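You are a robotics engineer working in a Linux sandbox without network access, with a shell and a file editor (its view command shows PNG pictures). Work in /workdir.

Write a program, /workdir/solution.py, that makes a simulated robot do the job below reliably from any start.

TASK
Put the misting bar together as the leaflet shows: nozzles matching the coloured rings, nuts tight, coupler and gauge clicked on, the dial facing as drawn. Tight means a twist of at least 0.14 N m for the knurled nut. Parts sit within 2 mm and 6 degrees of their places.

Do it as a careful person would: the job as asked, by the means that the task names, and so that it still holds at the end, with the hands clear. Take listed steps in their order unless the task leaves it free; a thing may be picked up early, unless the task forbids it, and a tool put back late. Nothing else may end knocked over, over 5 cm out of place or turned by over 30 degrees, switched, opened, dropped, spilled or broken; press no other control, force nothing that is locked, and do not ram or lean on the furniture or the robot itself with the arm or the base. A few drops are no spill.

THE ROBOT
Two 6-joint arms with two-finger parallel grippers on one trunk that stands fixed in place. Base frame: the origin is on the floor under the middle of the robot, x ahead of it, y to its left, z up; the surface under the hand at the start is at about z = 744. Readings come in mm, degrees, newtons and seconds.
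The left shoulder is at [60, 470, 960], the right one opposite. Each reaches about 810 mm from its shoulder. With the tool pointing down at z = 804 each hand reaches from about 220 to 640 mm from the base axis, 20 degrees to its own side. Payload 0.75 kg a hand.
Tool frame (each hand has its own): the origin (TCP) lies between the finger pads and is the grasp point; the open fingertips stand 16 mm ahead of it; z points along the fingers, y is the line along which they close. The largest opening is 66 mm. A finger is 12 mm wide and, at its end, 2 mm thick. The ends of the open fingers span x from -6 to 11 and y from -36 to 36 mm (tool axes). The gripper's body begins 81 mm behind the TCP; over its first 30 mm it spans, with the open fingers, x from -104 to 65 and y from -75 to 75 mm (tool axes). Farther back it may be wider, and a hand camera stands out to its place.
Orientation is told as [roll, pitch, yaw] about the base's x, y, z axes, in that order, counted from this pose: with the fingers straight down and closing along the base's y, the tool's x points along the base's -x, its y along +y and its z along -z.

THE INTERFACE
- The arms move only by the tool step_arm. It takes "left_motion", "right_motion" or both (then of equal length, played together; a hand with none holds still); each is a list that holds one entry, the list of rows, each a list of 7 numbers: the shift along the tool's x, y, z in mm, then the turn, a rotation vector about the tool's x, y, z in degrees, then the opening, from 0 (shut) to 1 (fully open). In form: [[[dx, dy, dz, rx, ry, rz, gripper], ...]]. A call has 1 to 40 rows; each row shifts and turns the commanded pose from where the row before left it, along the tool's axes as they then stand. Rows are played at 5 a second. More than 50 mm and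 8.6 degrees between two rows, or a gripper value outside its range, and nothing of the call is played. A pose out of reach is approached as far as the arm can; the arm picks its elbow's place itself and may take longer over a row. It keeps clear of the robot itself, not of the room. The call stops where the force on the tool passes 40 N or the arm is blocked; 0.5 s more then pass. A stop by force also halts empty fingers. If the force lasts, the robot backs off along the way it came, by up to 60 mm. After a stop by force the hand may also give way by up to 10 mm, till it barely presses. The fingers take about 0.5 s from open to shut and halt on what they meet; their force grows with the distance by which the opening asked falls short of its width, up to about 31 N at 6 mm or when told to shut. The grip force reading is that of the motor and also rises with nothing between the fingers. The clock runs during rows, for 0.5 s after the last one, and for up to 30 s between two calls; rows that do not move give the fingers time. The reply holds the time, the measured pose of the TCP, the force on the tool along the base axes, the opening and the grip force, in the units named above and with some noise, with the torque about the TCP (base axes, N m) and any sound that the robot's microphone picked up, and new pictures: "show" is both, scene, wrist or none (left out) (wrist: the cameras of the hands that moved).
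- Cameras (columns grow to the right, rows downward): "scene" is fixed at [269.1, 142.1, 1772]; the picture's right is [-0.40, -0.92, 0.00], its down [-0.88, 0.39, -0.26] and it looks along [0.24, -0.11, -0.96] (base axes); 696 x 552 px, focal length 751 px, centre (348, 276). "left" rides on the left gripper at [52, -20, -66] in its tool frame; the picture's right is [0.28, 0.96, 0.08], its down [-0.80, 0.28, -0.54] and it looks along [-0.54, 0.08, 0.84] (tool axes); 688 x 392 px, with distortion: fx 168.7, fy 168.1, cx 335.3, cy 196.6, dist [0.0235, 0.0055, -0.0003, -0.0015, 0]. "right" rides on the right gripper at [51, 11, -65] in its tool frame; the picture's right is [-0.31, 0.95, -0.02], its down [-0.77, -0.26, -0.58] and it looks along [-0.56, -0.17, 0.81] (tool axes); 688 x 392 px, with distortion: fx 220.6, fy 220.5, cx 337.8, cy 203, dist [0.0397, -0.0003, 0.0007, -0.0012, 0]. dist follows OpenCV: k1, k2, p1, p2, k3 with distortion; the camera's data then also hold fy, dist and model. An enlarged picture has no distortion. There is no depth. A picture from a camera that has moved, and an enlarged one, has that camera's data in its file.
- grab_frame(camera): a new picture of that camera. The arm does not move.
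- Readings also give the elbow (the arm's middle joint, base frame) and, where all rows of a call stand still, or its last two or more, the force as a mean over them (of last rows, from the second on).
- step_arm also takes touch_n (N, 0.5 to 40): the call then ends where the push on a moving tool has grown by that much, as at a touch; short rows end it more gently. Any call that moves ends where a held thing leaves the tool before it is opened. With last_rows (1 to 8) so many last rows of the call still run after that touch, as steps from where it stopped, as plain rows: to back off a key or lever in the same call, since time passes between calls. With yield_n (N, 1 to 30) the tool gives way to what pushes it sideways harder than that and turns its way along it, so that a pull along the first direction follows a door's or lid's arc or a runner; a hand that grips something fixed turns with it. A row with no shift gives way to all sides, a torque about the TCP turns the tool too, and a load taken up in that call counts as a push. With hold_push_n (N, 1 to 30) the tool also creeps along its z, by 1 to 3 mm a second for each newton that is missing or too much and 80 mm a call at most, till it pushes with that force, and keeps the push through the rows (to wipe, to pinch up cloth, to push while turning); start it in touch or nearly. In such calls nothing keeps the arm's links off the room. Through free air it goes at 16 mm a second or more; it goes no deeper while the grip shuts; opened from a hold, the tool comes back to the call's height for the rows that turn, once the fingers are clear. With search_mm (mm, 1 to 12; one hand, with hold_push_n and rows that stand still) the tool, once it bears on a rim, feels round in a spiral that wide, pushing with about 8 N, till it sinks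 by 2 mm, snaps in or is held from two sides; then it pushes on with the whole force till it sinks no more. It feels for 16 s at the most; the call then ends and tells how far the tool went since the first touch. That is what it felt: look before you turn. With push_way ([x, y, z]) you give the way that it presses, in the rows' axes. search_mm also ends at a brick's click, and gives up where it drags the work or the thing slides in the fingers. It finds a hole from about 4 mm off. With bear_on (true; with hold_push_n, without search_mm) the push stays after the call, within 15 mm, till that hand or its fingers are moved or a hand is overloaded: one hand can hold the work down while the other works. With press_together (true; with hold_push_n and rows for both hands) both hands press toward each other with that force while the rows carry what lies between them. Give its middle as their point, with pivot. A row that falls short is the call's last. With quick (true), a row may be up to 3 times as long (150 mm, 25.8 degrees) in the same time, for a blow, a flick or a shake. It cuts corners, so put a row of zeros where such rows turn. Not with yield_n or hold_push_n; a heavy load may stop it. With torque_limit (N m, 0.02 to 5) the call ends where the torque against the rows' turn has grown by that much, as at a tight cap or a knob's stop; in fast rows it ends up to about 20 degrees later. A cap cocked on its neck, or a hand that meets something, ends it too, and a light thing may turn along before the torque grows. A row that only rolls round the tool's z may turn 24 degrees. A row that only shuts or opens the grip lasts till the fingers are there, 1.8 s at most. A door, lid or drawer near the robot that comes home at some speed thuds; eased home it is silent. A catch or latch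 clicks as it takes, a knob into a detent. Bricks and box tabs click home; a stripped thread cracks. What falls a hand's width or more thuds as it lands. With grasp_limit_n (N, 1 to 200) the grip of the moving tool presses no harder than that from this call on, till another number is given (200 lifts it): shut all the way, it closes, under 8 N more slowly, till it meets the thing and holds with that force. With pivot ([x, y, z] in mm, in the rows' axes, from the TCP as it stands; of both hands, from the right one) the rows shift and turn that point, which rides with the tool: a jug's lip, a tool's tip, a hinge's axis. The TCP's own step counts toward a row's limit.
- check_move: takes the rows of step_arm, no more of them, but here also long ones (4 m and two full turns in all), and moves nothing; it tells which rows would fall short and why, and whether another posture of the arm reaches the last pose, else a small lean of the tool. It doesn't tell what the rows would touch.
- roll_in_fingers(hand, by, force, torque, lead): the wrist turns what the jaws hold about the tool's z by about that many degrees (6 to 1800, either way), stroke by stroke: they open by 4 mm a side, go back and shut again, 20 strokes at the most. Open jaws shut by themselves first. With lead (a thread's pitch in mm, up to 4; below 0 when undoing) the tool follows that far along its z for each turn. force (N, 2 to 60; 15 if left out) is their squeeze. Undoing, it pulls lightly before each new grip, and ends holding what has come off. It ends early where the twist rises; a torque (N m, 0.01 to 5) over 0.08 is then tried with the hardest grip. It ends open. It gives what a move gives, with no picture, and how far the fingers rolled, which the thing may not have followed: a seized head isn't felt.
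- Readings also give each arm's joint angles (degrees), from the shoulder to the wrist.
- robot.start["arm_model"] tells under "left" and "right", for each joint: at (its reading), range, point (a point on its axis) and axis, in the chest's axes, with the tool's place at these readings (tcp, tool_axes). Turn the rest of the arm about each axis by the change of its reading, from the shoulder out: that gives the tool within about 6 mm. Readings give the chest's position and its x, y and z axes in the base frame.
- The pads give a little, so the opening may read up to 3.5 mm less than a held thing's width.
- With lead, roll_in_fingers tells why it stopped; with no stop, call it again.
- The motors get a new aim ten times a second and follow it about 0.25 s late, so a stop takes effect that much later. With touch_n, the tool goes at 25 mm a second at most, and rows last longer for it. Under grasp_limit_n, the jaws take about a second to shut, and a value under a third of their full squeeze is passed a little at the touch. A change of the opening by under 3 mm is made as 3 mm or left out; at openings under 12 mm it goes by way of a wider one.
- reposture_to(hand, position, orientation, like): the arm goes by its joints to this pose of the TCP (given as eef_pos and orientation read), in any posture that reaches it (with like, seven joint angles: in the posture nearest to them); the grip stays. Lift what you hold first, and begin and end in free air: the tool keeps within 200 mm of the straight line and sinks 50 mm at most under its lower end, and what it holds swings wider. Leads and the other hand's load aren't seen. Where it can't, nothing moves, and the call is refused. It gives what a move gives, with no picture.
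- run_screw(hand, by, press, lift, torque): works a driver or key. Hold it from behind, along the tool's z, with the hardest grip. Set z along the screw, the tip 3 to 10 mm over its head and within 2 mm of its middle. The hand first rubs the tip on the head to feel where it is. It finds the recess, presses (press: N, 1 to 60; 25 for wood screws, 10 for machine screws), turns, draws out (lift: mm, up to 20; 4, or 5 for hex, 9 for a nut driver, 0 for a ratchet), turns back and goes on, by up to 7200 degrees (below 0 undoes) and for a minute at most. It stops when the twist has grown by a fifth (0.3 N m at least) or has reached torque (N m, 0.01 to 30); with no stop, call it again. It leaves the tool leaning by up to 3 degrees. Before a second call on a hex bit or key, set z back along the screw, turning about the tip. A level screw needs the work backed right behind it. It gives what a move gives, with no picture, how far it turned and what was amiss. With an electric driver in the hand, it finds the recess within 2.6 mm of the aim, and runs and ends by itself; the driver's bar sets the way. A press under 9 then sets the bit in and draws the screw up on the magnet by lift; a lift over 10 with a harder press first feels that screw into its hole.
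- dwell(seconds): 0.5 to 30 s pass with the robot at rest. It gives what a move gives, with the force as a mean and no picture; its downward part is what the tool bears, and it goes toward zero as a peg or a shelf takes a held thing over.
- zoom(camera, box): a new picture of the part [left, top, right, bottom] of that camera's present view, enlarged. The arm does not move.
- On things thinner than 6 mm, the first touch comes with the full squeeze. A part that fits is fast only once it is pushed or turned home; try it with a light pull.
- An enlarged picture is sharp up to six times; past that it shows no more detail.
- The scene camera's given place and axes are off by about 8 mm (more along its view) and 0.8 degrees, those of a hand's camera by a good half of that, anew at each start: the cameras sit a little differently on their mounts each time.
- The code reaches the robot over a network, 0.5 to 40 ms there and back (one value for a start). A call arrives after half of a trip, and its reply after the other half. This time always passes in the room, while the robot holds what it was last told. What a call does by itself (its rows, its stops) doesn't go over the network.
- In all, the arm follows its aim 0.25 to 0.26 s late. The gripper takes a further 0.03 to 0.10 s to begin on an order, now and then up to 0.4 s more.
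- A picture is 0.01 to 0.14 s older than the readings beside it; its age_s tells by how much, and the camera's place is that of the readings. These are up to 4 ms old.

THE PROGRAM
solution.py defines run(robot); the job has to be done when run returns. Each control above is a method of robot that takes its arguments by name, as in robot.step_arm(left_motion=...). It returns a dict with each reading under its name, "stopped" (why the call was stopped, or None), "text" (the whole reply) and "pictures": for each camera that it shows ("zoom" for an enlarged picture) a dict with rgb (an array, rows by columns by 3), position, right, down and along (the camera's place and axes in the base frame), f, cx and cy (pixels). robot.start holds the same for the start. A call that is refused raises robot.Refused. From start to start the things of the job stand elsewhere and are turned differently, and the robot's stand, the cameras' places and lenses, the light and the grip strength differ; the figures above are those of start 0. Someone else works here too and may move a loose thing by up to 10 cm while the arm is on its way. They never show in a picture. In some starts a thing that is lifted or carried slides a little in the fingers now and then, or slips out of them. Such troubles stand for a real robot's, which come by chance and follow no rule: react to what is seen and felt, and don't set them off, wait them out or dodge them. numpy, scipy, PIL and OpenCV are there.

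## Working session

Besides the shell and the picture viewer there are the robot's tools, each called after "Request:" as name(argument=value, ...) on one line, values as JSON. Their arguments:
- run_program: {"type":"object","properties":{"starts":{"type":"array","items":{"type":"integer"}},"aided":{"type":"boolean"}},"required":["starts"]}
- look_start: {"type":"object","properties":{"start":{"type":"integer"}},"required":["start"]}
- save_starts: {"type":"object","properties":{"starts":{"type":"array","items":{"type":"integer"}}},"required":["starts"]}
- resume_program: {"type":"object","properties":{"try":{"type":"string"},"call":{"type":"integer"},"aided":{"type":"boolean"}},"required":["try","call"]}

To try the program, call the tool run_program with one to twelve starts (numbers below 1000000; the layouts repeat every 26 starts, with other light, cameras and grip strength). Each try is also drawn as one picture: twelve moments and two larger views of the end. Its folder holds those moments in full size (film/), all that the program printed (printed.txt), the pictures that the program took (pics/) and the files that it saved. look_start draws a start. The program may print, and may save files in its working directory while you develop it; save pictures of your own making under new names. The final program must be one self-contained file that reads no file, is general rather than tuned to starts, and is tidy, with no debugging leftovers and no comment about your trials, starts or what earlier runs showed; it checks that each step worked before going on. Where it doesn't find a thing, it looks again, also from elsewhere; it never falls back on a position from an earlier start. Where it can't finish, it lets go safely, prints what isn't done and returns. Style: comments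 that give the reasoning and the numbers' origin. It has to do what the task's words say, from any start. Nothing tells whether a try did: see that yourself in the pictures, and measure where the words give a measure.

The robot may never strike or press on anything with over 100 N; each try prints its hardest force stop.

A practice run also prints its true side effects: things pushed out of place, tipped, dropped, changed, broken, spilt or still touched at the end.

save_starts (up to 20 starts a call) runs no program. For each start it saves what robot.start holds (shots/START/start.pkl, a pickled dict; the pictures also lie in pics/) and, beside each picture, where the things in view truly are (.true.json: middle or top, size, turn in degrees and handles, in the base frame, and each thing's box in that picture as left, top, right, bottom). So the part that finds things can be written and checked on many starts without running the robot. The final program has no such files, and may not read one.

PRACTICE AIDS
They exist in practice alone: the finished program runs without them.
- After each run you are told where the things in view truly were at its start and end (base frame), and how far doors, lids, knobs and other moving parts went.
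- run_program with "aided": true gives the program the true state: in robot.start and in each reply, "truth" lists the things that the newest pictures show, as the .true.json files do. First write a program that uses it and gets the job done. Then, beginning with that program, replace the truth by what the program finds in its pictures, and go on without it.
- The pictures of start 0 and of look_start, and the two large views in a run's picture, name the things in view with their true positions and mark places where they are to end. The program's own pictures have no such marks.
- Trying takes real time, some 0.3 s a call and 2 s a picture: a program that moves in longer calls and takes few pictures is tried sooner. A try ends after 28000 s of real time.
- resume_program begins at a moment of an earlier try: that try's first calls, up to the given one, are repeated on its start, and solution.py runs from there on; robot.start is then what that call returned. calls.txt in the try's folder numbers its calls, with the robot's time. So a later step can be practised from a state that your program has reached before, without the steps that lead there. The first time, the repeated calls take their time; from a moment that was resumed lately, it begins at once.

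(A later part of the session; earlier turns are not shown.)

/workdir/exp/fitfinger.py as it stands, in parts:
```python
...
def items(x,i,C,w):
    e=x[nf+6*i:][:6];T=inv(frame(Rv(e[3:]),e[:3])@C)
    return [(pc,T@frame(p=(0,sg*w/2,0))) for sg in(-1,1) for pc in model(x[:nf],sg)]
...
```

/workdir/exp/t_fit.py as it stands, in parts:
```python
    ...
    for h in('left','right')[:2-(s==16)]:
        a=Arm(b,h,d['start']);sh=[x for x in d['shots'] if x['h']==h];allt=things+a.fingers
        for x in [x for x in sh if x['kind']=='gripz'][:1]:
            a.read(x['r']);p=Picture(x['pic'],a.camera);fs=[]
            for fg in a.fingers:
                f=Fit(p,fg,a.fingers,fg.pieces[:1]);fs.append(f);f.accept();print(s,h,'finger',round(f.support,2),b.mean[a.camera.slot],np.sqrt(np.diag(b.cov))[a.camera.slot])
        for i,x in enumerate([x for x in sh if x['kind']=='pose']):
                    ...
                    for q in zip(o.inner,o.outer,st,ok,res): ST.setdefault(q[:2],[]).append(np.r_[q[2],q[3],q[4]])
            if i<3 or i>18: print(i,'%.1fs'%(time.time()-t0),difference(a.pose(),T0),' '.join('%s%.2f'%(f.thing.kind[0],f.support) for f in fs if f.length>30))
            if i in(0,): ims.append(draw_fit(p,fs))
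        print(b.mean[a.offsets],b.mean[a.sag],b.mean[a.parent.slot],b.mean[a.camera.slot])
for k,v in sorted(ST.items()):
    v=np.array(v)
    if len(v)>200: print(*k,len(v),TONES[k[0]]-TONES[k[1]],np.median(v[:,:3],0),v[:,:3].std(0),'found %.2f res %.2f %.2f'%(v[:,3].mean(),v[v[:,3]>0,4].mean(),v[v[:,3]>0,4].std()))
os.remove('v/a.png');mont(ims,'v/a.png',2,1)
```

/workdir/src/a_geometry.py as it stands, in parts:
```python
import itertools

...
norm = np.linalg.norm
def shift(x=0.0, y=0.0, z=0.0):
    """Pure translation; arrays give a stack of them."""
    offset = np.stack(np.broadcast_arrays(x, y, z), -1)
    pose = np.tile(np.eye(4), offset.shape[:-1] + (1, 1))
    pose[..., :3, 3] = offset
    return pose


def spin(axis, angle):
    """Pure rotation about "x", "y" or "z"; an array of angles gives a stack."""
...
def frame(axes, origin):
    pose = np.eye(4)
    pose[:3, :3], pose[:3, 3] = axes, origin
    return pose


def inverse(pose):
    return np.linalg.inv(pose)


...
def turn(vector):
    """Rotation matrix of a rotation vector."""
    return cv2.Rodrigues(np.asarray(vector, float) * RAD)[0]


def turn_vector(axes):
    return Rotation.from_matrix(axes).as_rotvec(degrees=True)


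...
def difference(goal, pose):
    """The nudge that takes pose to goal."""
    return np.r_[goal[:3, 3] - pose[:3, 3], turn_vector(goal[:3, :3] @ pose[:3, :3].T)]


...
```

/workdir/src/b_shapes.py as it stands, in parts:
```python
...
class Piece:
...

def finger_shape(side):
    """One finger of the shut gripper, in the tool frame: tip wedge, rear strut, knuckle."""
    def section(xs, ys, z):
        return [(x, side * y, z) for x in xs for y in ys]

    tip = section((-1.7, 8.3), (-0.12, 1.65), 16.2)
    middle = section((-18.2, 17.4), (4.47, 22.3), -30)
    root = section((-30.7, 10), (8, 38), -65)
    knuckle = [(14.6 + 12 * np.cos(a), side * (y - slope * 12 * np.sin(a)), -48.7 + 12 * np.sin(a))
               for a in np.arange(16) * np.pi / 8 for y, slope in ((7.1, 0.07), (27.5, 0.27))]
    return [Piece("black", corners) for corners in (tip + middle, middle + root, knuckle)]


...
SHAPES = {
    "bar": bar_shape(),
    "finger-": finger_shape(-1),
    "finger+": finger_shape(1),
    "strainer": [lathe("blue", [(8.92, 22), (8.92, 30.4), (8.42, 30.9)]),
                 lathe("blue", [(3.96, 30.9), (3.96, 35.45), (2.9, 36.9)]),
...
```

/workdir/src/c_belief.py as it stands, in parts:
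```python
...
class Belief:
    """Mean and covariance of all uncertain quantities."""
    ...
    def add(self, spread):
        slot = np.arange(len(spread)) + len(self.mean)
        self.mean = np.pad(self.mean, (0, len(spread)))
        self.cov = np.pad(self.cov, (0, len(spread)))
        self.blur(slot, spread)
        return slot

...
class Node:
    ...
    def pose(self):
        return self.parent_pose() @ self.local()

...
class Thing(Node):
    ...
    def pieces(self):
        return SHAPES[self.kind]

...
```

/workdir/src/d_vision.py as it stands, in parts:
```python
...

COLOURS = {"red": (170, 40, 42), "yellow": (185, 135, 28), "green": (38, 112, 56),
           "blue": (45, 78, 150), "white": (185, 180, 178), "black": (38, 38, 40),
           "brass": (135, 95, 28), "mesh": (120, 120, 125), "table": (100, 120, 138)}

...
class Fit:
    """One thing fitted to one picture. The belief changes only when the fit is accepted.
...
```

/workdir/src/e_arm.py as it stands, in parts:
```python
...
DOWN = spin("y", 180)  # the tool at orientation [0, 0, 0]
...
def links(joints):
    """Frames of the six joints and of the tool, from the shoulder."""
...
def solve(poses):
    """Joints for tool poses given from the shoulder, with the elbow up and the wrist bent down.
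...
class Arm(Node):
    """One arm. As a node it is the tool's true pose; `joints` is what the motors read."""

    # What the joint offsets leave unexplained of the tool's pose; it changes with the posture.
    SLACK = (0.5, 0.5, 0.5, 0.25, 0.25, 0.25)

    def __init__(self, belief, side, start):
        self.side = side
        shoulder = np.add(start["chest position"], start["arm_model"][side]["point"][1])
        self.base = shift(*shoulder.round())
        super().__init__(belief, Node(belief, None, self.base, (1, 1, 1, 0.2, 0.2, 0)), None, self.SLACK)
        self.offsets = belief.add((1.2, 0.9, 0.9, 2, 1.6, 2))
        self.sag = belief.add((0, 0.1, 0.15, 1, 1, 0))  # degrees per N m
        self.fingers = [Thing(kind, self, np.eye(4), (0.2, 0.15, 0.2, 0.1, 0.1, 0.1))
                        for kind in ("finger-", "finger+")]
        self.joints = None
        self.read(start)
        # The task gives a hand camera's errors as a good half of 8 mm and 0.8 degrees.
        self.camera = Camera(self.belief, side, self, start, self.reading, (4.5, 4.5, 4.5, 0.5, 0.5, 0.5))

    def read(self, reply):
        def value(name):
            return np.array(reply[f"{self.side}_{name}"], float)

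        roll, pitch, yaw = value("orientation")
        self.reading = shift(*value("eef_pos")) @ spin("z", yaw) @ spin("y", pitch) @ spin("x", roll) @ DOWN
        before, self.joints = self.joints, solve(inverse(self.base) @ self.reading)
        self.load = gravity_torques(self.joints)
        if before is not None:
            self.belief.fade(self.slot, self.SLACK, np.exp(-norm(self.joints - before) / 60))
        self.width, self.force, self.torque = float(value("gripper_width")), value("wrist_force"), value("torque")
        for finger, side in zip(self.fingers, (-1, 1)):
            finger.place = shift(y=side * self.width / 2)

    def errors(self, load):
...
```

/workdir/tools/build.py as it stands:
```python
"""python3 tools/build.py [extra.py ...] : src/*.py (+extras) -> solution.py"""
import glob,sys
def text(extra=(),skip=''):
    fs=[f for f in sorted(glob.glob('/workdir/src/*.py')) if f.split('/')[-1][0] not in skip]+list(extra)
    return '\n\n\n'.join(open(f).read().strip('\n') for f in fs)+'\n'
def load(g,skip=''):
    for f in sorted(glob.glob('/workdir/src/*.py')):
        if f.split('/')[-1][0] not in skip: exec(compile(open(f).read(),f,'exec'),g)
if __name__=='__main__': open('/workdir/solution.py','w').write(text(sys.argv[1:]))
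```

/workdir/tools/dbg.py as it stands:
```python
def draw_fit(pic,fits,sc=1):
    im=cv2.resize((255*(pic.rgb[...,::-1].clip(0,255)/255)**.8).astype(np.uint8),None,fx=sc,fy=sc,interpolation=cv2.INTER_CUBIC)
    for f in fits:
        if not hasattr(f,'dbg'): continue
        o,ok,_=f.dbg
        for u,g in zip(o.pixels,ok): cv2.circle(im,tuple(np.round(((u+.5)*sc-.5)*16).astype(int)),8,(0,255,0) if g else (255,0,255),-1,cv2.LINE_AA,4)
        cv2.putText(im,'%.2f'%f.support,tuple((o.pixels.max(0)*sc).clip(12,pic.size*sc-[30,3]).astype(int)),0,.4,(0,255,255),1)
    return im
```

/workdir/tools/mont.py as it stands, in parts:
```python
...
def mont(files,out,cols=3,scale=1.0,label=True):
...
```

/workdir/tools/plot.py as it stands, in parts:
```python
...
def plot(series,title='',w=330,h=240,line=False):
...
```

View /workdir/v/a.png

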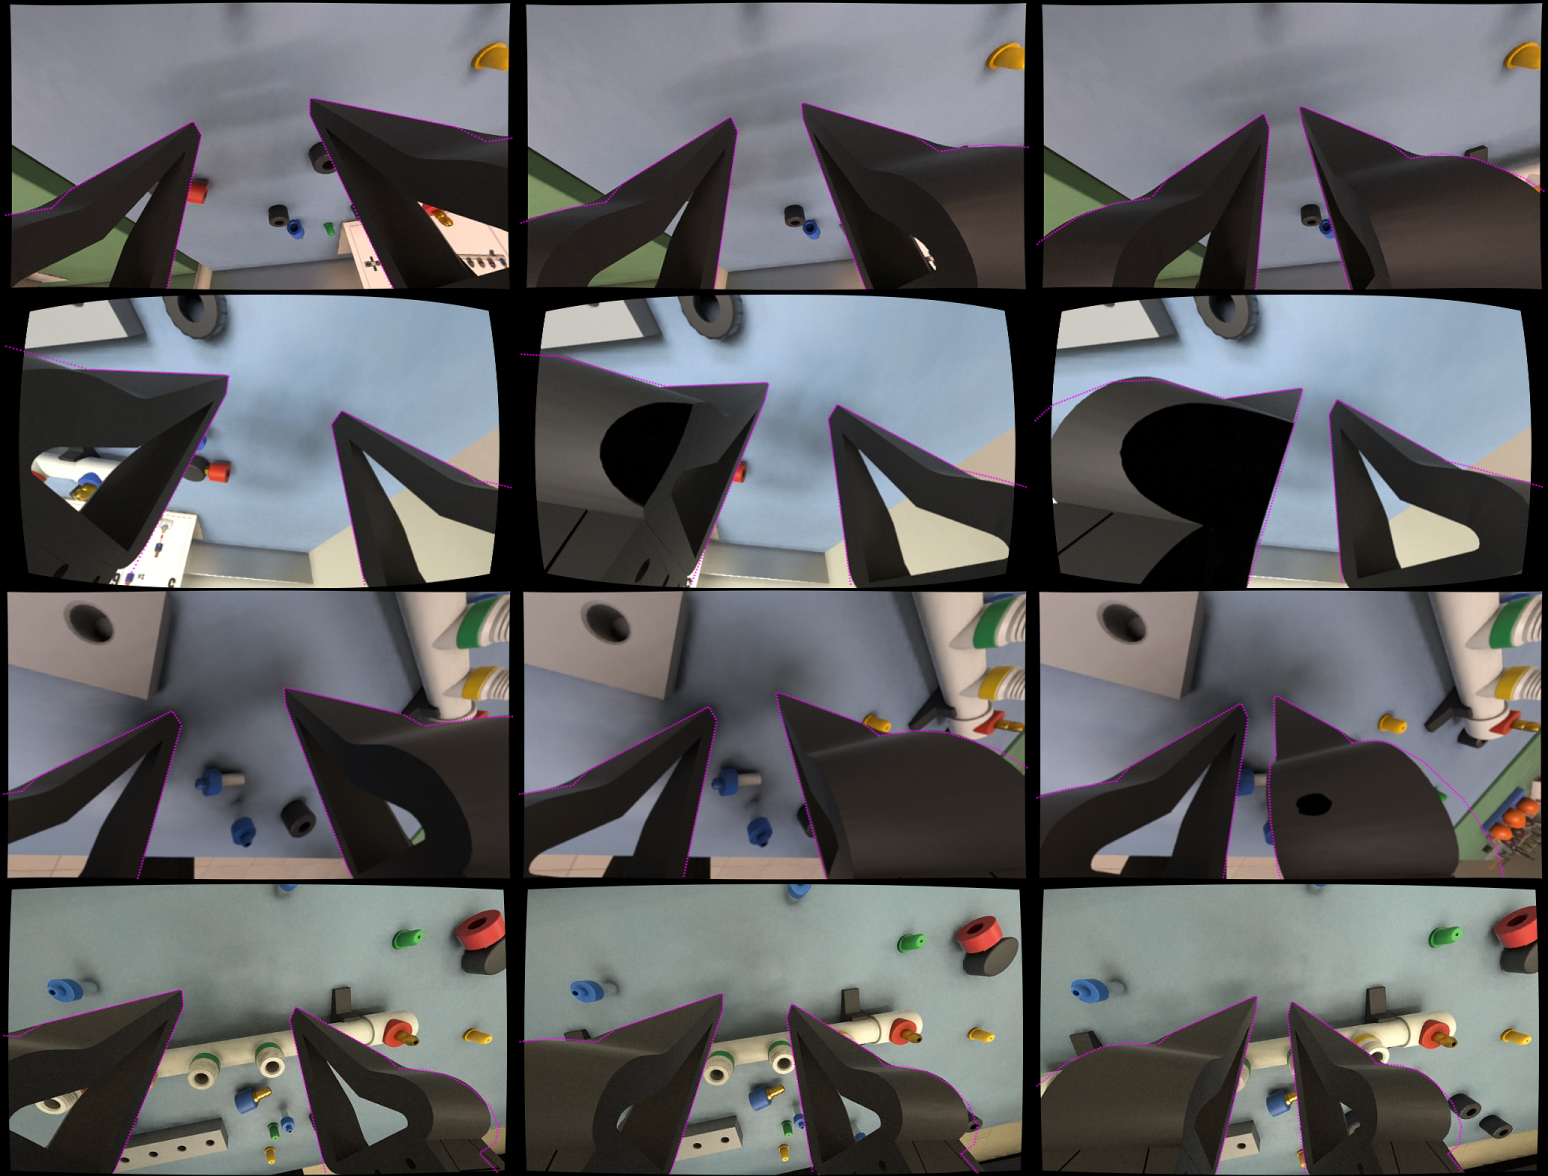

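```bash
cd /workdir && rm -f v/a.png && sed -i "s#a=Arm(b,h,d\['start'\])#a=Arm(b,h,pickle.load(open(f'shots/{s}/start.pkl','rb')))#; s#os.remove('v/a.png');##" exp/t_fit.py && python3 exp/t_fit.py
```

```text
5 left finger 1.0 [-1.08 -2.96  1.66  0.23  0.11  0.17] [0.76 0.73 1.6  0.3  0.42 0.4 ]
5 left finger 0.95 [-1.32 -3.08  1.5   0.17  0.35  0.09] [0.35 0.53 0.36 0.23 0.22 0.24]
0 0.3s [ 1.4  -4.17  5.16 -2.31 -0.57  1.69] b0.94 r1.00 y1.00 s1.00 s1.00 y1.00 n1.00 n1.00
1 0.2s [-0.22 -0.15 -1.61  0.    0.16  0.11] b0.96 r1.00 y0.97 s0.92
2 0.2s [-0.33  2.12 -0.76  0.03 -0.18  0.05] b0.99 y1.00 s0.99 y0.98 n1.00 n1.00
19 0.3s [ 0.03  0.36  0.43  0.01 -0.05  0.05] b0.92 r1.00 y0.87 s0.95 g0.58 s1.00 g0.97 s1.00 n1.00 n1.00 n1.00 n1.00
20 0.3s [ 0.12 -3.5   0.53 -0.2  -0.54 -0.7 ] b0.91 s1.00 y0.86 g0.53 s1.00 s1.00 y0.83 n1.00 n1.00 n1.00 n1.00 n1.00
21 0.2s [ 0.13  0.8  -0.04  0.03  0.11  0.19] b0.96 r0.86 s1.00 g0.81 y1.00 n1.00 n1.00
[ 0.25 -1.08  0.41 -2.06 -2.41  0.45] [ 0.    0.05  0.09  0.07 -0.21  0.  ] [-3.06  1.22 -0.68  0.16  0.05  0.  ] [-1.23 -3.06  1.51  0.23  0.36  0.12]
5 right finger 0.92 [-5.39 -0.19  3.86  0.13  0.47 -0.15] [0.65 0.96 1.41 0.33 0.29 0.45]
5 right finger 0.87 [-5.54 -0.12  4.67  0.38  0.32 -0.12] [0.28 0.51 0.38 0.19 0.16 0.27]
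0 0.3s [-0.26 -2.04  0.41  0.14  0.89 -2.08] b0.95 y0.96 g1.00 s0.96 n0.78 n1.00 n1.00
1 0.2s [ 0.27  0.23 -0.52 -0.08 -0.16 -0.15] b0.97 s1.00 y0.97 g0.95 s0.97 s0.96 y0.97 n1.00 n1.00 n1.00
2 0.3s [ 0.25 -0.23  0.34  0.01  0.04 -0.12] b0.97 y1.00 g1.00 g1.00 s1.00 n0.96
19 0.2s [ 0.07 -0.2   0.08  0.02 -0.03  0.07] b0.94 y0.96 g1.00 y0.98 n1.00 n1.00
20 0.2s [ 0.35  0.23  0.11 -0.04  0.   -0.08] b0.96 y1.00 g1.00 n1.00 n1.00 n1.00 n0.98
21 0.3s [-0.13 -0.19 -0.13 -0.04 -0.03 -0.02] b0.99 r1.00 s0.99 g1.00 n1.00 n1.00
[-0.21  0.04 -0.03  0.52  0.49  1.78] [ 0.   -0.01  0.04  0.12  0.11  0.  ] [ 1.78 -0.62  0.35  0.05  0.05  0.  ] [-5.49 -0.27  4.37  0.31  0.4  -0.2 ]
7 left finger 0.86 [-2.09  1.02 -1.03 -0.28 -0.08  0.06] [1.54 0.91 4.13 0.23 0.23 0.46]
7 left finger 1.0 [-6.59  0.4   8.9  -0.06  0.17  1.13] [0.26 0.45 0.41 0.19 0.15 0.24]
0 0.2s [ 0.52 -9.51  5.51  0.85 -2.62 -2.39] b0.96 n0.33 n1.00
1 0.3s [-3.59  2.   -0.95  0.18  0.34 -0.19] b0.97 n1.00
2 0.3s [-2.34  4.33 -0.26  0.02 -0.51 -0.26] b0.89 s0.93 r1.00 n1.00
19 0.2s [ 0.24 -0.13 -0.07 -0.38 -0.28 -0.03] b0.92 r1.00 g1.00 g1.00 n1.00
20 0.2s [ 0.28 -0.07  0.42 -0.06 -0.08  0.1 ] b0.97 n1.00 n1.00
21 0.2s [ 0.3  -1.11 -0.27  0.17  0.   -0.15] b0.96 n1.00
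[-1.38 -0.67  0.31  3.14 -1.44  0.74] [ 0.    0.03 -0.02  1.31  1.6   0.  ] [-2.89 -1.87  2.08 -0.18  0.38  0.  ] [-5.58 -1.66  6.96 -0.16 -0.03  0.35]
7 right finger 0.89 [-5.88  3.88  5.01 -0.18 -0.05 -0.02] [0.79 1.   1.27 0.35 0.36 0.45]
7 right finger 1.0 [-6.45  4.04  5.43 -0.04 -0.04  0.25] [0.29 0.47 0.41 0.18 0.14 0.27]
0 0.4s [-0.74  2.85 -1.76 -0.85 -1.92 -2.73] b0.93 s0.88 r1.00 s1.00 g1.00 y1.00 n0.97 n0.83
1 0.1s [-0.34  0.62  1.13  0.12  0.07 -0.17] b0.94 g1.00 g1.00 n1.00
2 0.1s [-0.36 -0.17  0.29  0.01 -0.   -0.05] b0.95 r1.00 g1.00 n0.96
19 0.3s [ 0.15 -0.39 -0.03 -0.01 -0.    0.02] b0.94 s1.00 s0.97 s1.00 y0.96 n1.00 n1.00 n0.83 n0.88
20 0.2s [ 0.36  0.14 -0.06 -0.05  0.   -0.06] b0.96 s0.99 y0.97 g1.00 g1.00 y0.92 n0.84
21 0.2s [-0.03  0.04 -0.06 -0.02  0.01  0.04] b0.93 s0.99 y0.93 s0.98 g1.00 g1.00 y0.92 n0.84
[ 0.86  0.14 -0.27 -2.18 -0.21  4.07] [0.   0.03 0.01 0.2  0.02 0.  ] [-1.23  1.27 -0.29 -0.24 -0.32  0.  ] [-6.33  4.38  5.37  0.06 -0.04  0.41]
16 left finger 0.97 [ 1.62  2.72 -1.6  -0.11 -0.14  0.02] [0.83 0.89 1.82 0.25 0.33 0.43]
16 left finger 0.92 [ 2.19  2.56 -2.13 -0.19 -0.16 -0.25] [0.28 0.55 0.38 0.19 0.15 0.27]
0 0.3s [ 1.34 -0.05 -0.96  1.41 -0.77 -1.55] b0.96 s0.99 s0.96 g1.00 g1.00 s1.00 y1.00 n0.98
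1 0.2s [ 0.45 -0.18  1.09  0.14 -0.22  0.15] b1.00 s1.00 n1.00
2 0.2s [ 0.32 -0.01 -0.08  0.16  0.08  0.1 ] b0.98 s0.94 s0.96 n0.91
19 0.2s [ 0.31  0.34 -0.2  -0.    0.01 -0.03] b0.99 s0.98 g0.89 s0.90 n0.94
20 0.2s [-0.13 -0.23  0.27 -0.07 -0.05 -0.04] b0.96 s0.97 g1.00 s0.99 g1.00 y1.00 n0.91 n1.00 n0.98
21 0.2s [-2.12 -1.14  0.37  0.22 -0.15  0.3 ] b0.96 s0.67 g1.00 n0.25 n0.96
[-0.65  0.49 -0.37  2.03  0.53 -0.11] [ 0.    0.01 -0.05  0.03  0.26  0.  ] [-0.33 -1.28 -0.63 -0.1  -0.19  0.  ] [ 2.28  2.53 -2.12 -0.18 -0.19 -0.29]
black table 16954 [-0.58  0.12  0.14] [-0.41  0.06  0.1 ] [0.19 0.04 0.06] found 0.96 res -0.01 0.26
blue mesh 745 [-0.22 -0.33 -0.65] [-0.24 -0.19 -0.38] [0.07 0.04 0.05] found 1.00 res -0.03 0.17
blue table 4237 [-0.2  -0.21 -0.51] [-0.21 -0.17 -0.37] [0.14 0.06 0.08] found 0.96 res -0.06 0.24
blue white 591 [-0.44 -0.35 -0.7 ] [-0.4  -0.17 -0.46] [0.08 0.06 0.11] found 0.99 res -0.19 0.19
brass blue 862 [-0.06  0.56  1.64] [-0.16  0.24  0.83] [0.17 0.08 0.18] found 0.95 res -0.14 0.33
brass red 459 [ 0.04 -0.68  0.47] [-0.18 -0.26  0.42] [0.16 0.14 0.23] found 0.75 res -0.05 0.36
brass table 669 [-0.26  0.35  1.14] [-0.31  0.21  0.73] [0.15 0.06 0.15] found 0.92 res -0.27 0.34
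green table 2366 [-0.34 -0.54  0.29] [-0.35 -0.36  0.2 ] [0.17 0.13 0.05] found 0.95 res -0.04 0.23
green white 1620 [-0.58 -0.68  0.1 ] [-0.44 -0.36  0.06] [0.12 0.13 0.05] found 0.95 res -0.02 0.25
mesh table 2061 [0.02 0.12 0.14] [-0.11 -0.01 -0.01] [0.1  0.02 0.04] found 0.77 res -0.14 0.36
red table 1694 [-0.3   1.02  0.66] [-0.27  0.58  0.44] [0.14 0.15 0.11] found 0.98 res -0.08 0.22
red white 1367 [-0.54  0.89  0.47] [-0.42  0.49  0.34] [0.11 0.15 0.12] found 0.98 res -0.10 0.25
white black 1534 [0.82 0.02 0.05] [0.71 0.01 0.02] [0.2  0.03 0.06] found 0.99 res 0.15 0.24
white table 16516 [0.24 0.14 0.19] [0.28 0.08 0.15] [0.13 0.02 0.04] found 0.96 res 0.01 0.22
yellow table 2948 [-0.14  0.33  1.39] [-0.1   0.18  0.82] [0.14 0.04 0.23] found 0.97 res -0.04 0.28
yellow white 1768 [-0.37  0.19  1.19] [-0.24  0.09  0.62] [0.1  0.03 0.24] found 0.90 res 0.00 0.28
```

```bash
cd /workdir && python3 - <<'E'
import re
s=open('src/b_shapes.py').read()
s=s.replace('''def finger_shape(side):
    """One finger of the shut gripper, in the tool frame: tip wedge, rear strut, knuckle."""
    def section(xs, ys, z):
        return [(x, side * y, z) for x in xs for y in ys]
''','''@functools.lru_cache(maxsize=8)
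def fingers_shape(width):
    """Both fingers in the tool frame: the two tip wedges, then the rear struts and knuckles."""
    def section(xs, ys, z):
        return [(x, y, z) for x in xs for y in ys]
''')
s=s.replace("side * (y - slope * 12 * np.sin(a))","y - slope * 12 * np.sin(a)")
s=s.replace('''    return [Piece("black", corners) for corners in (tip + middle, middle + root, knuckle)]''','''    return [Piece("black", np.add(corners, (0, width / 2, 0)) * (1, side, 1))
            for corners in (tip + middle, middle + root, knuckle) for side in (-1, 1)]''')
s=s.replace('''    "finger-": finger_shape(-1),
    "finger+": finger_shape(1),
''','')
open('src/b_shapes.py','w').write(s)
s=open('src/a_geometry.py').read().replace("import itertools","import functools\nimport itertools");open('src/a_geometry.py','w').write(s)
s=open('src/c_belief.py').read().replace("        return SHAPES[self.kind]",'        return fingers_shape(self.parent.width) if self.kind == "fingers" else SHAPES[self.kind]');open('src/c_belief.py','w').write(s)
s=open('src/e_arm.py').read()
s=s.replace('''        self.fingers = [Thing(kind, self, np.eye(4), (0.2, 0.15, 0.2, 0.1, 0.1, 0.1))
                        for kind in ("finger-", "finger+")]''','''        self.fingers = Thing("fingers", self, np.eye(4), (0.2, 0.1, 0.2, 0.1, 0.1, 0.1))''')
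s=s.replace('''        for finger, side in zip(self.fingers, (-1, 1)):
            finger.place = shift(y=side * self.width / 2)
''','')
open('src/e_arm.py','w').write(s)
s=open('src/d_vision.py').read()
s=s.replace('''COLOURS = {"red": (170, 40, 42), "yellow": (185, 135, 28), "green": (38, 112, 56),
           "blue": (45, 78, 150), "white": (185, 180, 178), "black": (38, 38, 40),
           "brass": (135, 95, 28), "mesh": (120, 120, 125), "table": (100, 120, 138)}''','''COLOURS = {"red": (155, 48, 50), "yellow": (170, 135, 38), "green": (42, 105, 58),
           "blue": (45, 78, 145), "white": (185, 185, 182), "black": (42, 43, 45),
           "brass": (105, 78, 30), "mesh": (110, 115, 125), "table": (100, 120, 138)}''')
open('src/d_vision.py','w').write(s)
s=open('exp/t_fit.py').read()
s=s.replace("allt=things+a.fingers","allt=things+[a.fingers];INN=[]").replace("for fg in a.fingers:","for fg in [a.fingers]:").replace("Fit(p,fg,a.fingers,fg.pieces[:1])","Fit(p,fg,[],fg.pieces[:2])").replace("=='gripz'][:1]","=='gripz'][1::-1]")
s=s.replace("            if i<3 or i>18: print","            INN.append(difference(a.pose(),T0))\n            if norm(INN[-1][:3])>1.5: print").replace("        print(b.mean[a.offsets]","        print('rms',np.sqrt((np.array(INN[5:])**2).mean(0)),b.mean[a.offsets]").replace("if len(v)>200","if len(v)>200000")
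open('exp/t_fit.py','w').write(s)
E
rm -f v/a.png; python3 exp/t_fit.py
```

```text
5 left finger 0.89 [-1.44 -3.34  1.48  0.08  0.42 -0.09] [0.32 0.5  0.4  0.26 0.2  0.2 ]
5 left finger 0.97 [-1.42 -3.15  1.41  0.18  0.42 -0.01] [0.29 0.34 0.28 0.18 0.17 0.14]
0 0.3s [ 1.42 -4.17  5.14 -2.38 -0.73  1.58] b0.94 r1.00 y1.00 s1.00 s1.00 y1.00 n1.00 n1.00
1 0.2s [ 0.01  0.05 -1.75  0.15  0.15  0.18] b0.96 r1.00 y0.97 s0.92
2 0.2s [-0.39  2.13 -0.65 -0.02 -0.19  0.03] b0.99 y0.94 s1.00 y0.98 n1.00 n1.00
20 0.3s [ 0.12 -3.53  0.45 -0.21 -0.53 -0.69] b0.92 s1.00 y0.93 g0.59 s1.00 s1.00 y0.83 n1.00 n1.00 n1.00 n1.00 n1.00
rms [0.28 1.   0.25 0.12 0.16 0.18] [ 0.26 -1.09  0.43 -2.07 -2.41  0.57] [ 0.    0.05  0.09  0.05 -0.22  0.  ] [-3.06  1.2  -0.63  0.17  0.04  0.  ] [-1.24 -3.13  1.53  0.23  0.37  0.  ]
5 right finger 1.0 [-5.59 -0.06  4.5   0.37  0.39 -0.04] [0.29 0.44 0.42 0.2  0.17 0.21]
5 right finger 0.9 [-5.58  0.01  4.56  0.4   0.36 -0.02] [0.26 0.31 0.29 0.16 0.15 0.14]
0 0.3s [-0.24 -2.03  0.33  0.16  0.87 -2.01] b0.95 y0.96 g1.00 s0.96 n0.78 n1.00 n1.00
rms [0.19 0.22 0.12 0.07 0.05 0.07] [-0.22  0.04 -0.03  0.53  0.49  1.63] [ 0.   -0.01  0.04  0.12  0.12  0.  ] [ 1.76 -0.62  0.34  0.05  0.05  0.  ] [-5.52 -0.13  4.4   0.31  0.41 -0.06]
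7 left finger 0.94 [-5.15 -3.52  3.56 -0.11  0.03  0.41] [0.27 0.35 0.42 0.19 0.16 0.16]
7 left finger 0.97 [-5.11 -3.57  3.55 -0.13  0.01  0.39] [0.25 0.26 0.29 0.15 0.13 0.12]
0 0.2s [ 0.15 -5.5   0.52  0.79 -2.41 -3.02] b0.98 n1.00
rms [0.28 0.38 0.27 0.09 0.07 0.07] [-1.24 -0.33  0.02  3.07 -1.16  0.81] [ 0.    0.01  0.02  0.54 -0.16  0.  ] [-2.57 -1.31 -0.14 -0.14  0.36  0.  ] [-4.91 -3.57  3.51 -0.09  0.03  0.4 ]
7 right finger 1.0 [-6.57  4.13  5.54 -0.02 -0.02  0.35] [0.31 0.41 0.42 0.19 0.17 0.21]
7 right finger 0.96 [-6.54  4.24  5.51  0.02 -0.05  0.4 ] [0.26 0.29 0.3  0.15 0.14 0.15]
0 0.4s [-0.74  2.75 -1.59 -0.84 -1.92 -2.66] b0.94 s0.88 r1.00 s1.00 g1.00 y1.00 n0.97 n0.83
rms [0.24 0.31 0.23 0.05 0.07 0.05] [ 0.86  0.11 -0.26 -2.17 -0.2   4.02] [0.   0.03 0.01 0.23 0.07 0.  ] [-1.2   1.25 -0.15 -0.24 -0.32  0.  ] [-6.34  4.37  5.51  0.06 -0.05  0.45]
16 left finger 0.93 [ 2.14  2.24 -2.26 -0.22 -0.11 -0.48] [0.29 0.49 0.44 0.21 0.16 0.23]
16 left finger 0.94 [ 2.16  2.26 -2.24 -0.22 -0.13 -0.46] [0.26 0.27 0.29 0.13 0.13 0.13]
0 0.3s [ 1.41 -0.05 -1.06  1.39 -0.78 -1.73] b0.95 s0.99 s0.96 g1.00 g1.00 s1.00 y1.00 n0.98
21 0.2s [-2.17 -1.11  0.38  0.23 -0.15  0.31] b0.96 s0.67 g1.00 n0.25 n0.96
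rms [0.56 0.47 0.29 0.08 0.12 0.08] [-0.67  0.5  -0.37  2.05  0.51  0.03] [ 0.    0.01 -0.05  0.02  0.2   0.  ] [-0.22 -1.15 -0.55 -0.1  -0.17  0.  ] [ 2.27  2.31 -2.2  -0.19 -0.18 -0.47]
```

View /workdir/v/a.png

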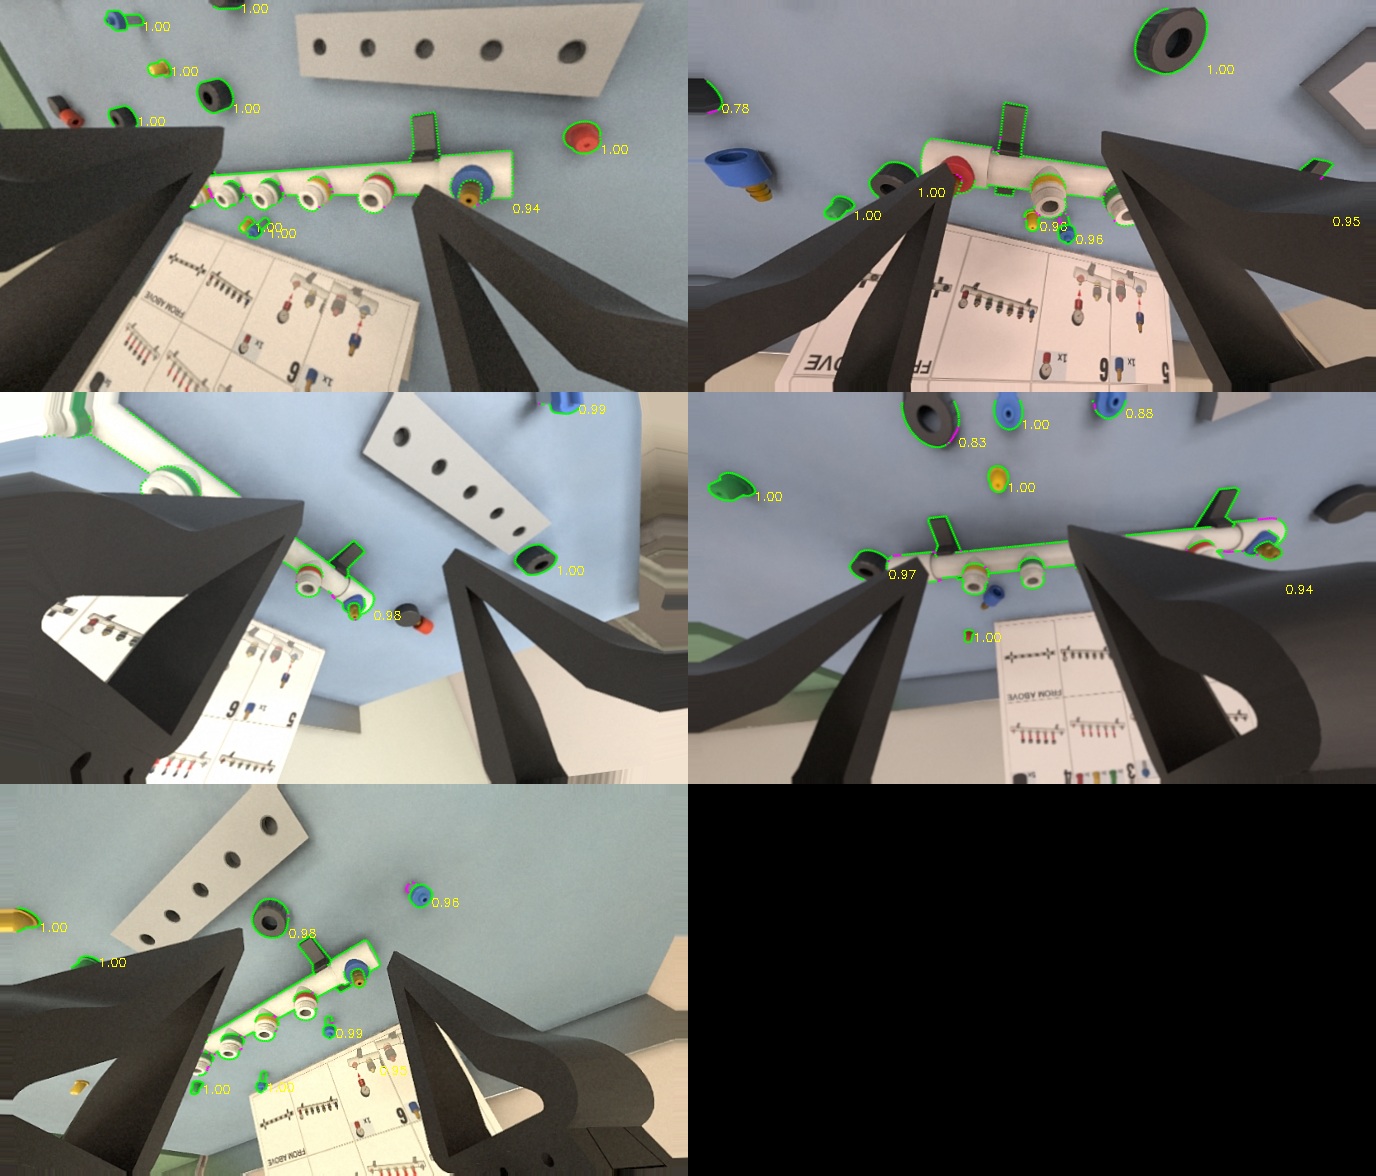

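```bash
cd /workdir && sed -i 's/(1, 1, 1, 0.2, 0.2, 0)), None/(2, 2, 1, 0.25, 0.25, 0)), None/; s/SLACK = (0.5, 0.5, 0.5, 0.25, 0.25, 0.25)/SLACK = (0.5, 0.5, 0.5, 0.15, 0.15, 0.15)/' src/e_arm.py && cat > src/f_motion.py <<'E'
class Hand(Arm):
    """An arm that can be moved. The robot never tells the pose it is commanded to, and rows count
    from that pose, so `aim` keeps track of it."""

    def __init__(self, rig, side):
        super().__init__(rig.belief, side, rig.robot.start)
        self.rig = rig
        self.aim = self.reading.copy()
        self.opening = 1.0

    def aimed(self):
        return solve(inverse(self.base) @ self.aim)

    def row_to(self, pose):
        # The robot rounds rows to 0.1 mm and 0.01 degrees.
        step = inverse(self.aim) @ pose
        move, twist = step[:3, 3].round(1), turn_vector(step[:3, :3]).round(2)
        self.aim = self.aim @ frame(turn(twist), move)
        return [*move.tolist(), *twist.tolist(), self.opening]

    def play(self, aims, **options):
        for first in range(0, len(aims), 40):
            rows = [self.row_to(pose) for pose in aims[first:first + 40]]
            reply = self.rig.call("step_arm", **{self.side + "_motion": [rows]}, **options)
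            if reply["stopped"] or "out of reach" in reply["text"]:
                return reply
        return reply

    def glide(self, joints, rows=1, rest=0, **options):
        start = self.aimed()
        rows = max(rows, int(np.abs(joints - start).max() / 3) + 1)
        path = list(np.linspace(start, joints, rows + 1)[1:]) + [joints] * rest
        return self.play(self.base @ links(path)[-1], **options)


class Rig:
    def __init__(self, robot):
        self.robot, self.belief = robot, Belief()
        self.hands = [Hand(self, side) for side in ("left", "right")]

    def call(self, control, **arguments):
        reply = getattr(self.robot, control)(**arguments)
        if "left_eef_pos" in reply:
            for hand in self.hands:
                hand.read(reply)
        return reply
E
cat > exp/x_joint.py <<'E'
import pickle
def run(robot):
    rig=Rig(robot);a=rig.hands[0];out={}
    T=shift(500,150,900)@spin('z',-30)@DOWN
    a.glide(solve(inverse(a.base)@shift(z=40)@T));q=solve(inverse(a.base)@T);a.glide(q,6)
    for j,st in((4,.1),(3,.15),(0,.05),(2,.12)):
        L=[]
        for k in [1]*12+[-1]*18+[1]*6:
            q[j]+=k*st;a.glide(q);L.append(np.r_[a.aimed(),a.joints])
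        out[j]=np.array(L)
    pickle.dump(out,open('j.pkl','wb'))
    r=rig.call('zoom',camera='left',box=[100,100,300,300]);print(r.keys(),r['pictures']['zoom']['rgb'].shape,{k:v for k,v in r['pictures']['zoom'].items() if k!='rgb'})
    for box in([0,0,120,60],[500,200,688,392],[300.5,100,340,300],[330,190,350,205]):
        r=rig.call('zoom',camera='left',box=box);print(box,r['pictures']['zoom']['rgb'].shape,{k:v for k,v in r['pictures']['zoom'].items() if k in('f','cx','cy','along')})
    print({k:v for k,v in robot.start['pictures']['left'].items() if k in('f','fy','cx','cy','dist')})
E
python3 tools/build.py exp/x_joint.py
```

```text
(no output)
```

Request:
run_program(starts=[1])

```text
start 1: the program ran to its end; ended at 112 s after 151 calls; force stops 0; side effects: none; picture: runs/015_start1/film.png
truly, at the start (base frame, mm): misting bar middle [521.0, 30.0, 779.0], turned -91.0 degrees; strainer middle [319.0, 237.0, 765.0], turned 176.0 degrees; red nozzle middle [607.0, 95.0, 756.0], turned 19.0 degrees; strainer middle [409.0, -73.0, 765.0], turned 21.0 degrees; yellow nozzle middle [297.0, 113.0, 756.0], turned -135.0 degrees; strainer middle [621.0, 193.0, 765.0], turned -19.0 degrees; green nozzle middle [412.0, -332.0, 756.0], turned 21.0 degrees; strainer middle [589.0, -112.0, 765.0], turned 92.0 degrees; green nozzle middle [397.0, 3.0, 756.0], turned 47.0 degrees; strainer middle [516.0, 334.0, 765.0], turned 86.0 degrees; yellow nozzle middle [374.0, -148.0, 756.0], turned 151.0 degrees; knurled nut middle [574.0, 346.0, 757.0], turned 176.0 degrees; knurled nut middle [608.0, -149.0, 757.0], turned 157.0 degrees; knurled nut middle [330.0, -141.0, 757.0], turned 108.0 degrees; knurled nut middle [629.0, -193.0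, 757.0], turned 33.0 degrees; knurled nut middle [337.0, 17.0, 757.0], turned -113.0 degrees
truly, at the end (base frame, mm): misting bar middle [521.0, 30.0, 779.0], turned -91.0 degrees; strainer middle [319.0, 237.0, 765.0], turned 176.0 degrees; red nozzle middle [607.0, 95.0, 756.0], turned 19.0 degrees; strainer middle [409.0, -73.0, 765.0], turned 21.0 degrees; yellow nozzle middle [297.0, 113.0, 756.0], turned -135.0 degrees; strainer middle [621.0, 193.0, 765.0], turned -19.0 degrees; green nozzle middle [412.0, -332.0, 756.0], turned 21.0 degrees; strainer middle [589.0, -112.0, 765.0], turned 92.0 degrees; green nozzle middle [397.0, 3.0, 756.0], turned 47.0 degrees; yellow nozzle middle [374.0, -148.0, 756.0], turned 151.0 degrees; knurled nut middle [574.0, 346.0, 757.0], turned 176.0 degrees; knurled nut middle [608.0, -149.0, 757.0], turned 157.0 degrees; knurled nut middle [330.0, -141.0, 757.0], turned 108.0 degrees; knurled nut middle [629.0, -193.0, 757.0], turned 33.0 degrees; knurled nut middle [337.0, 17.0, 757.0], turned -113.0 degrees; hose coupler middle [393.0, -286.0, 760.0], turned -97.0 degrees
dict_keys(['stopped', 'text', '1.96 times; it has an f, cx and cy of its own', 'pictures']) (389, 688, 3) {'position': array([454.9, 163.2, 968.5]), 'right': array([0.2858, 0.9581, 0.0182]), 'down': array([ 0.8022, -0.2497,  0.5423]), 'along': array([ 0.5241, -0.1404, -0.8399]), 'f': 406.0, 'cx': 633.8, 'cy': 193.6, 'age_s': 0.033}
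[0, 0, 120, 60] (389, 688, 3) {'along': array([ 0.5241, -0.1404, -0.8399]), 'f': 1189.2, 'cx': 1967.2, 'cy': 1141.1}
[500, 200, 688, 392] (389, 688, 3) {'along': array([ 0.5241, -0.1404, -0.8399]), 'f': 424.3, 'cx': -38.8, 'cy': -0.4}
[300.5, 100, 340, 300] (389, 688, 3) {'along': array([ 0.5241, -0.1404, -0.8399]), 'f': 404.6, 'cx': 408.5, 'cy': 193.6}
[330, 190, 350, 205] (389, 688, 3) {'along': array([ 0.5241, -0.1404, -0.8399]), 'f': 3213.1, 'cx': 554.8, 'cy': 226.7}
{'f': 207.2, 'cx': 353.6, 'cy': 199.6, 'fy': 206.6, 'dist': array([ 0.0358, -0.0086,  0.0005, -0.0029,  0.    ])}
```

```bash
cd /workdir && rm -f v/a.png && python3 - <<'E'
import pickle,glob,sys,numpy as np
sys.path.insert(0,'tools');from plot import plot;from mont import mont
d=pickle.load(open(sorted(glob.glob('runs/*/j.pkl'))[-1],'rb'));L=[]
for j,a in d.items():
    a=a-a[0];t=np.arange(len(a));L.append(plot([(t,a[:,j])]+[(t,a[:,6+k]) for k in [j]+[k for k in range(5) if k!=j]],f'joint {j}',600,380,True))
mont(L,'v/a.png',2,1)
E
```

```text
(no output)
```

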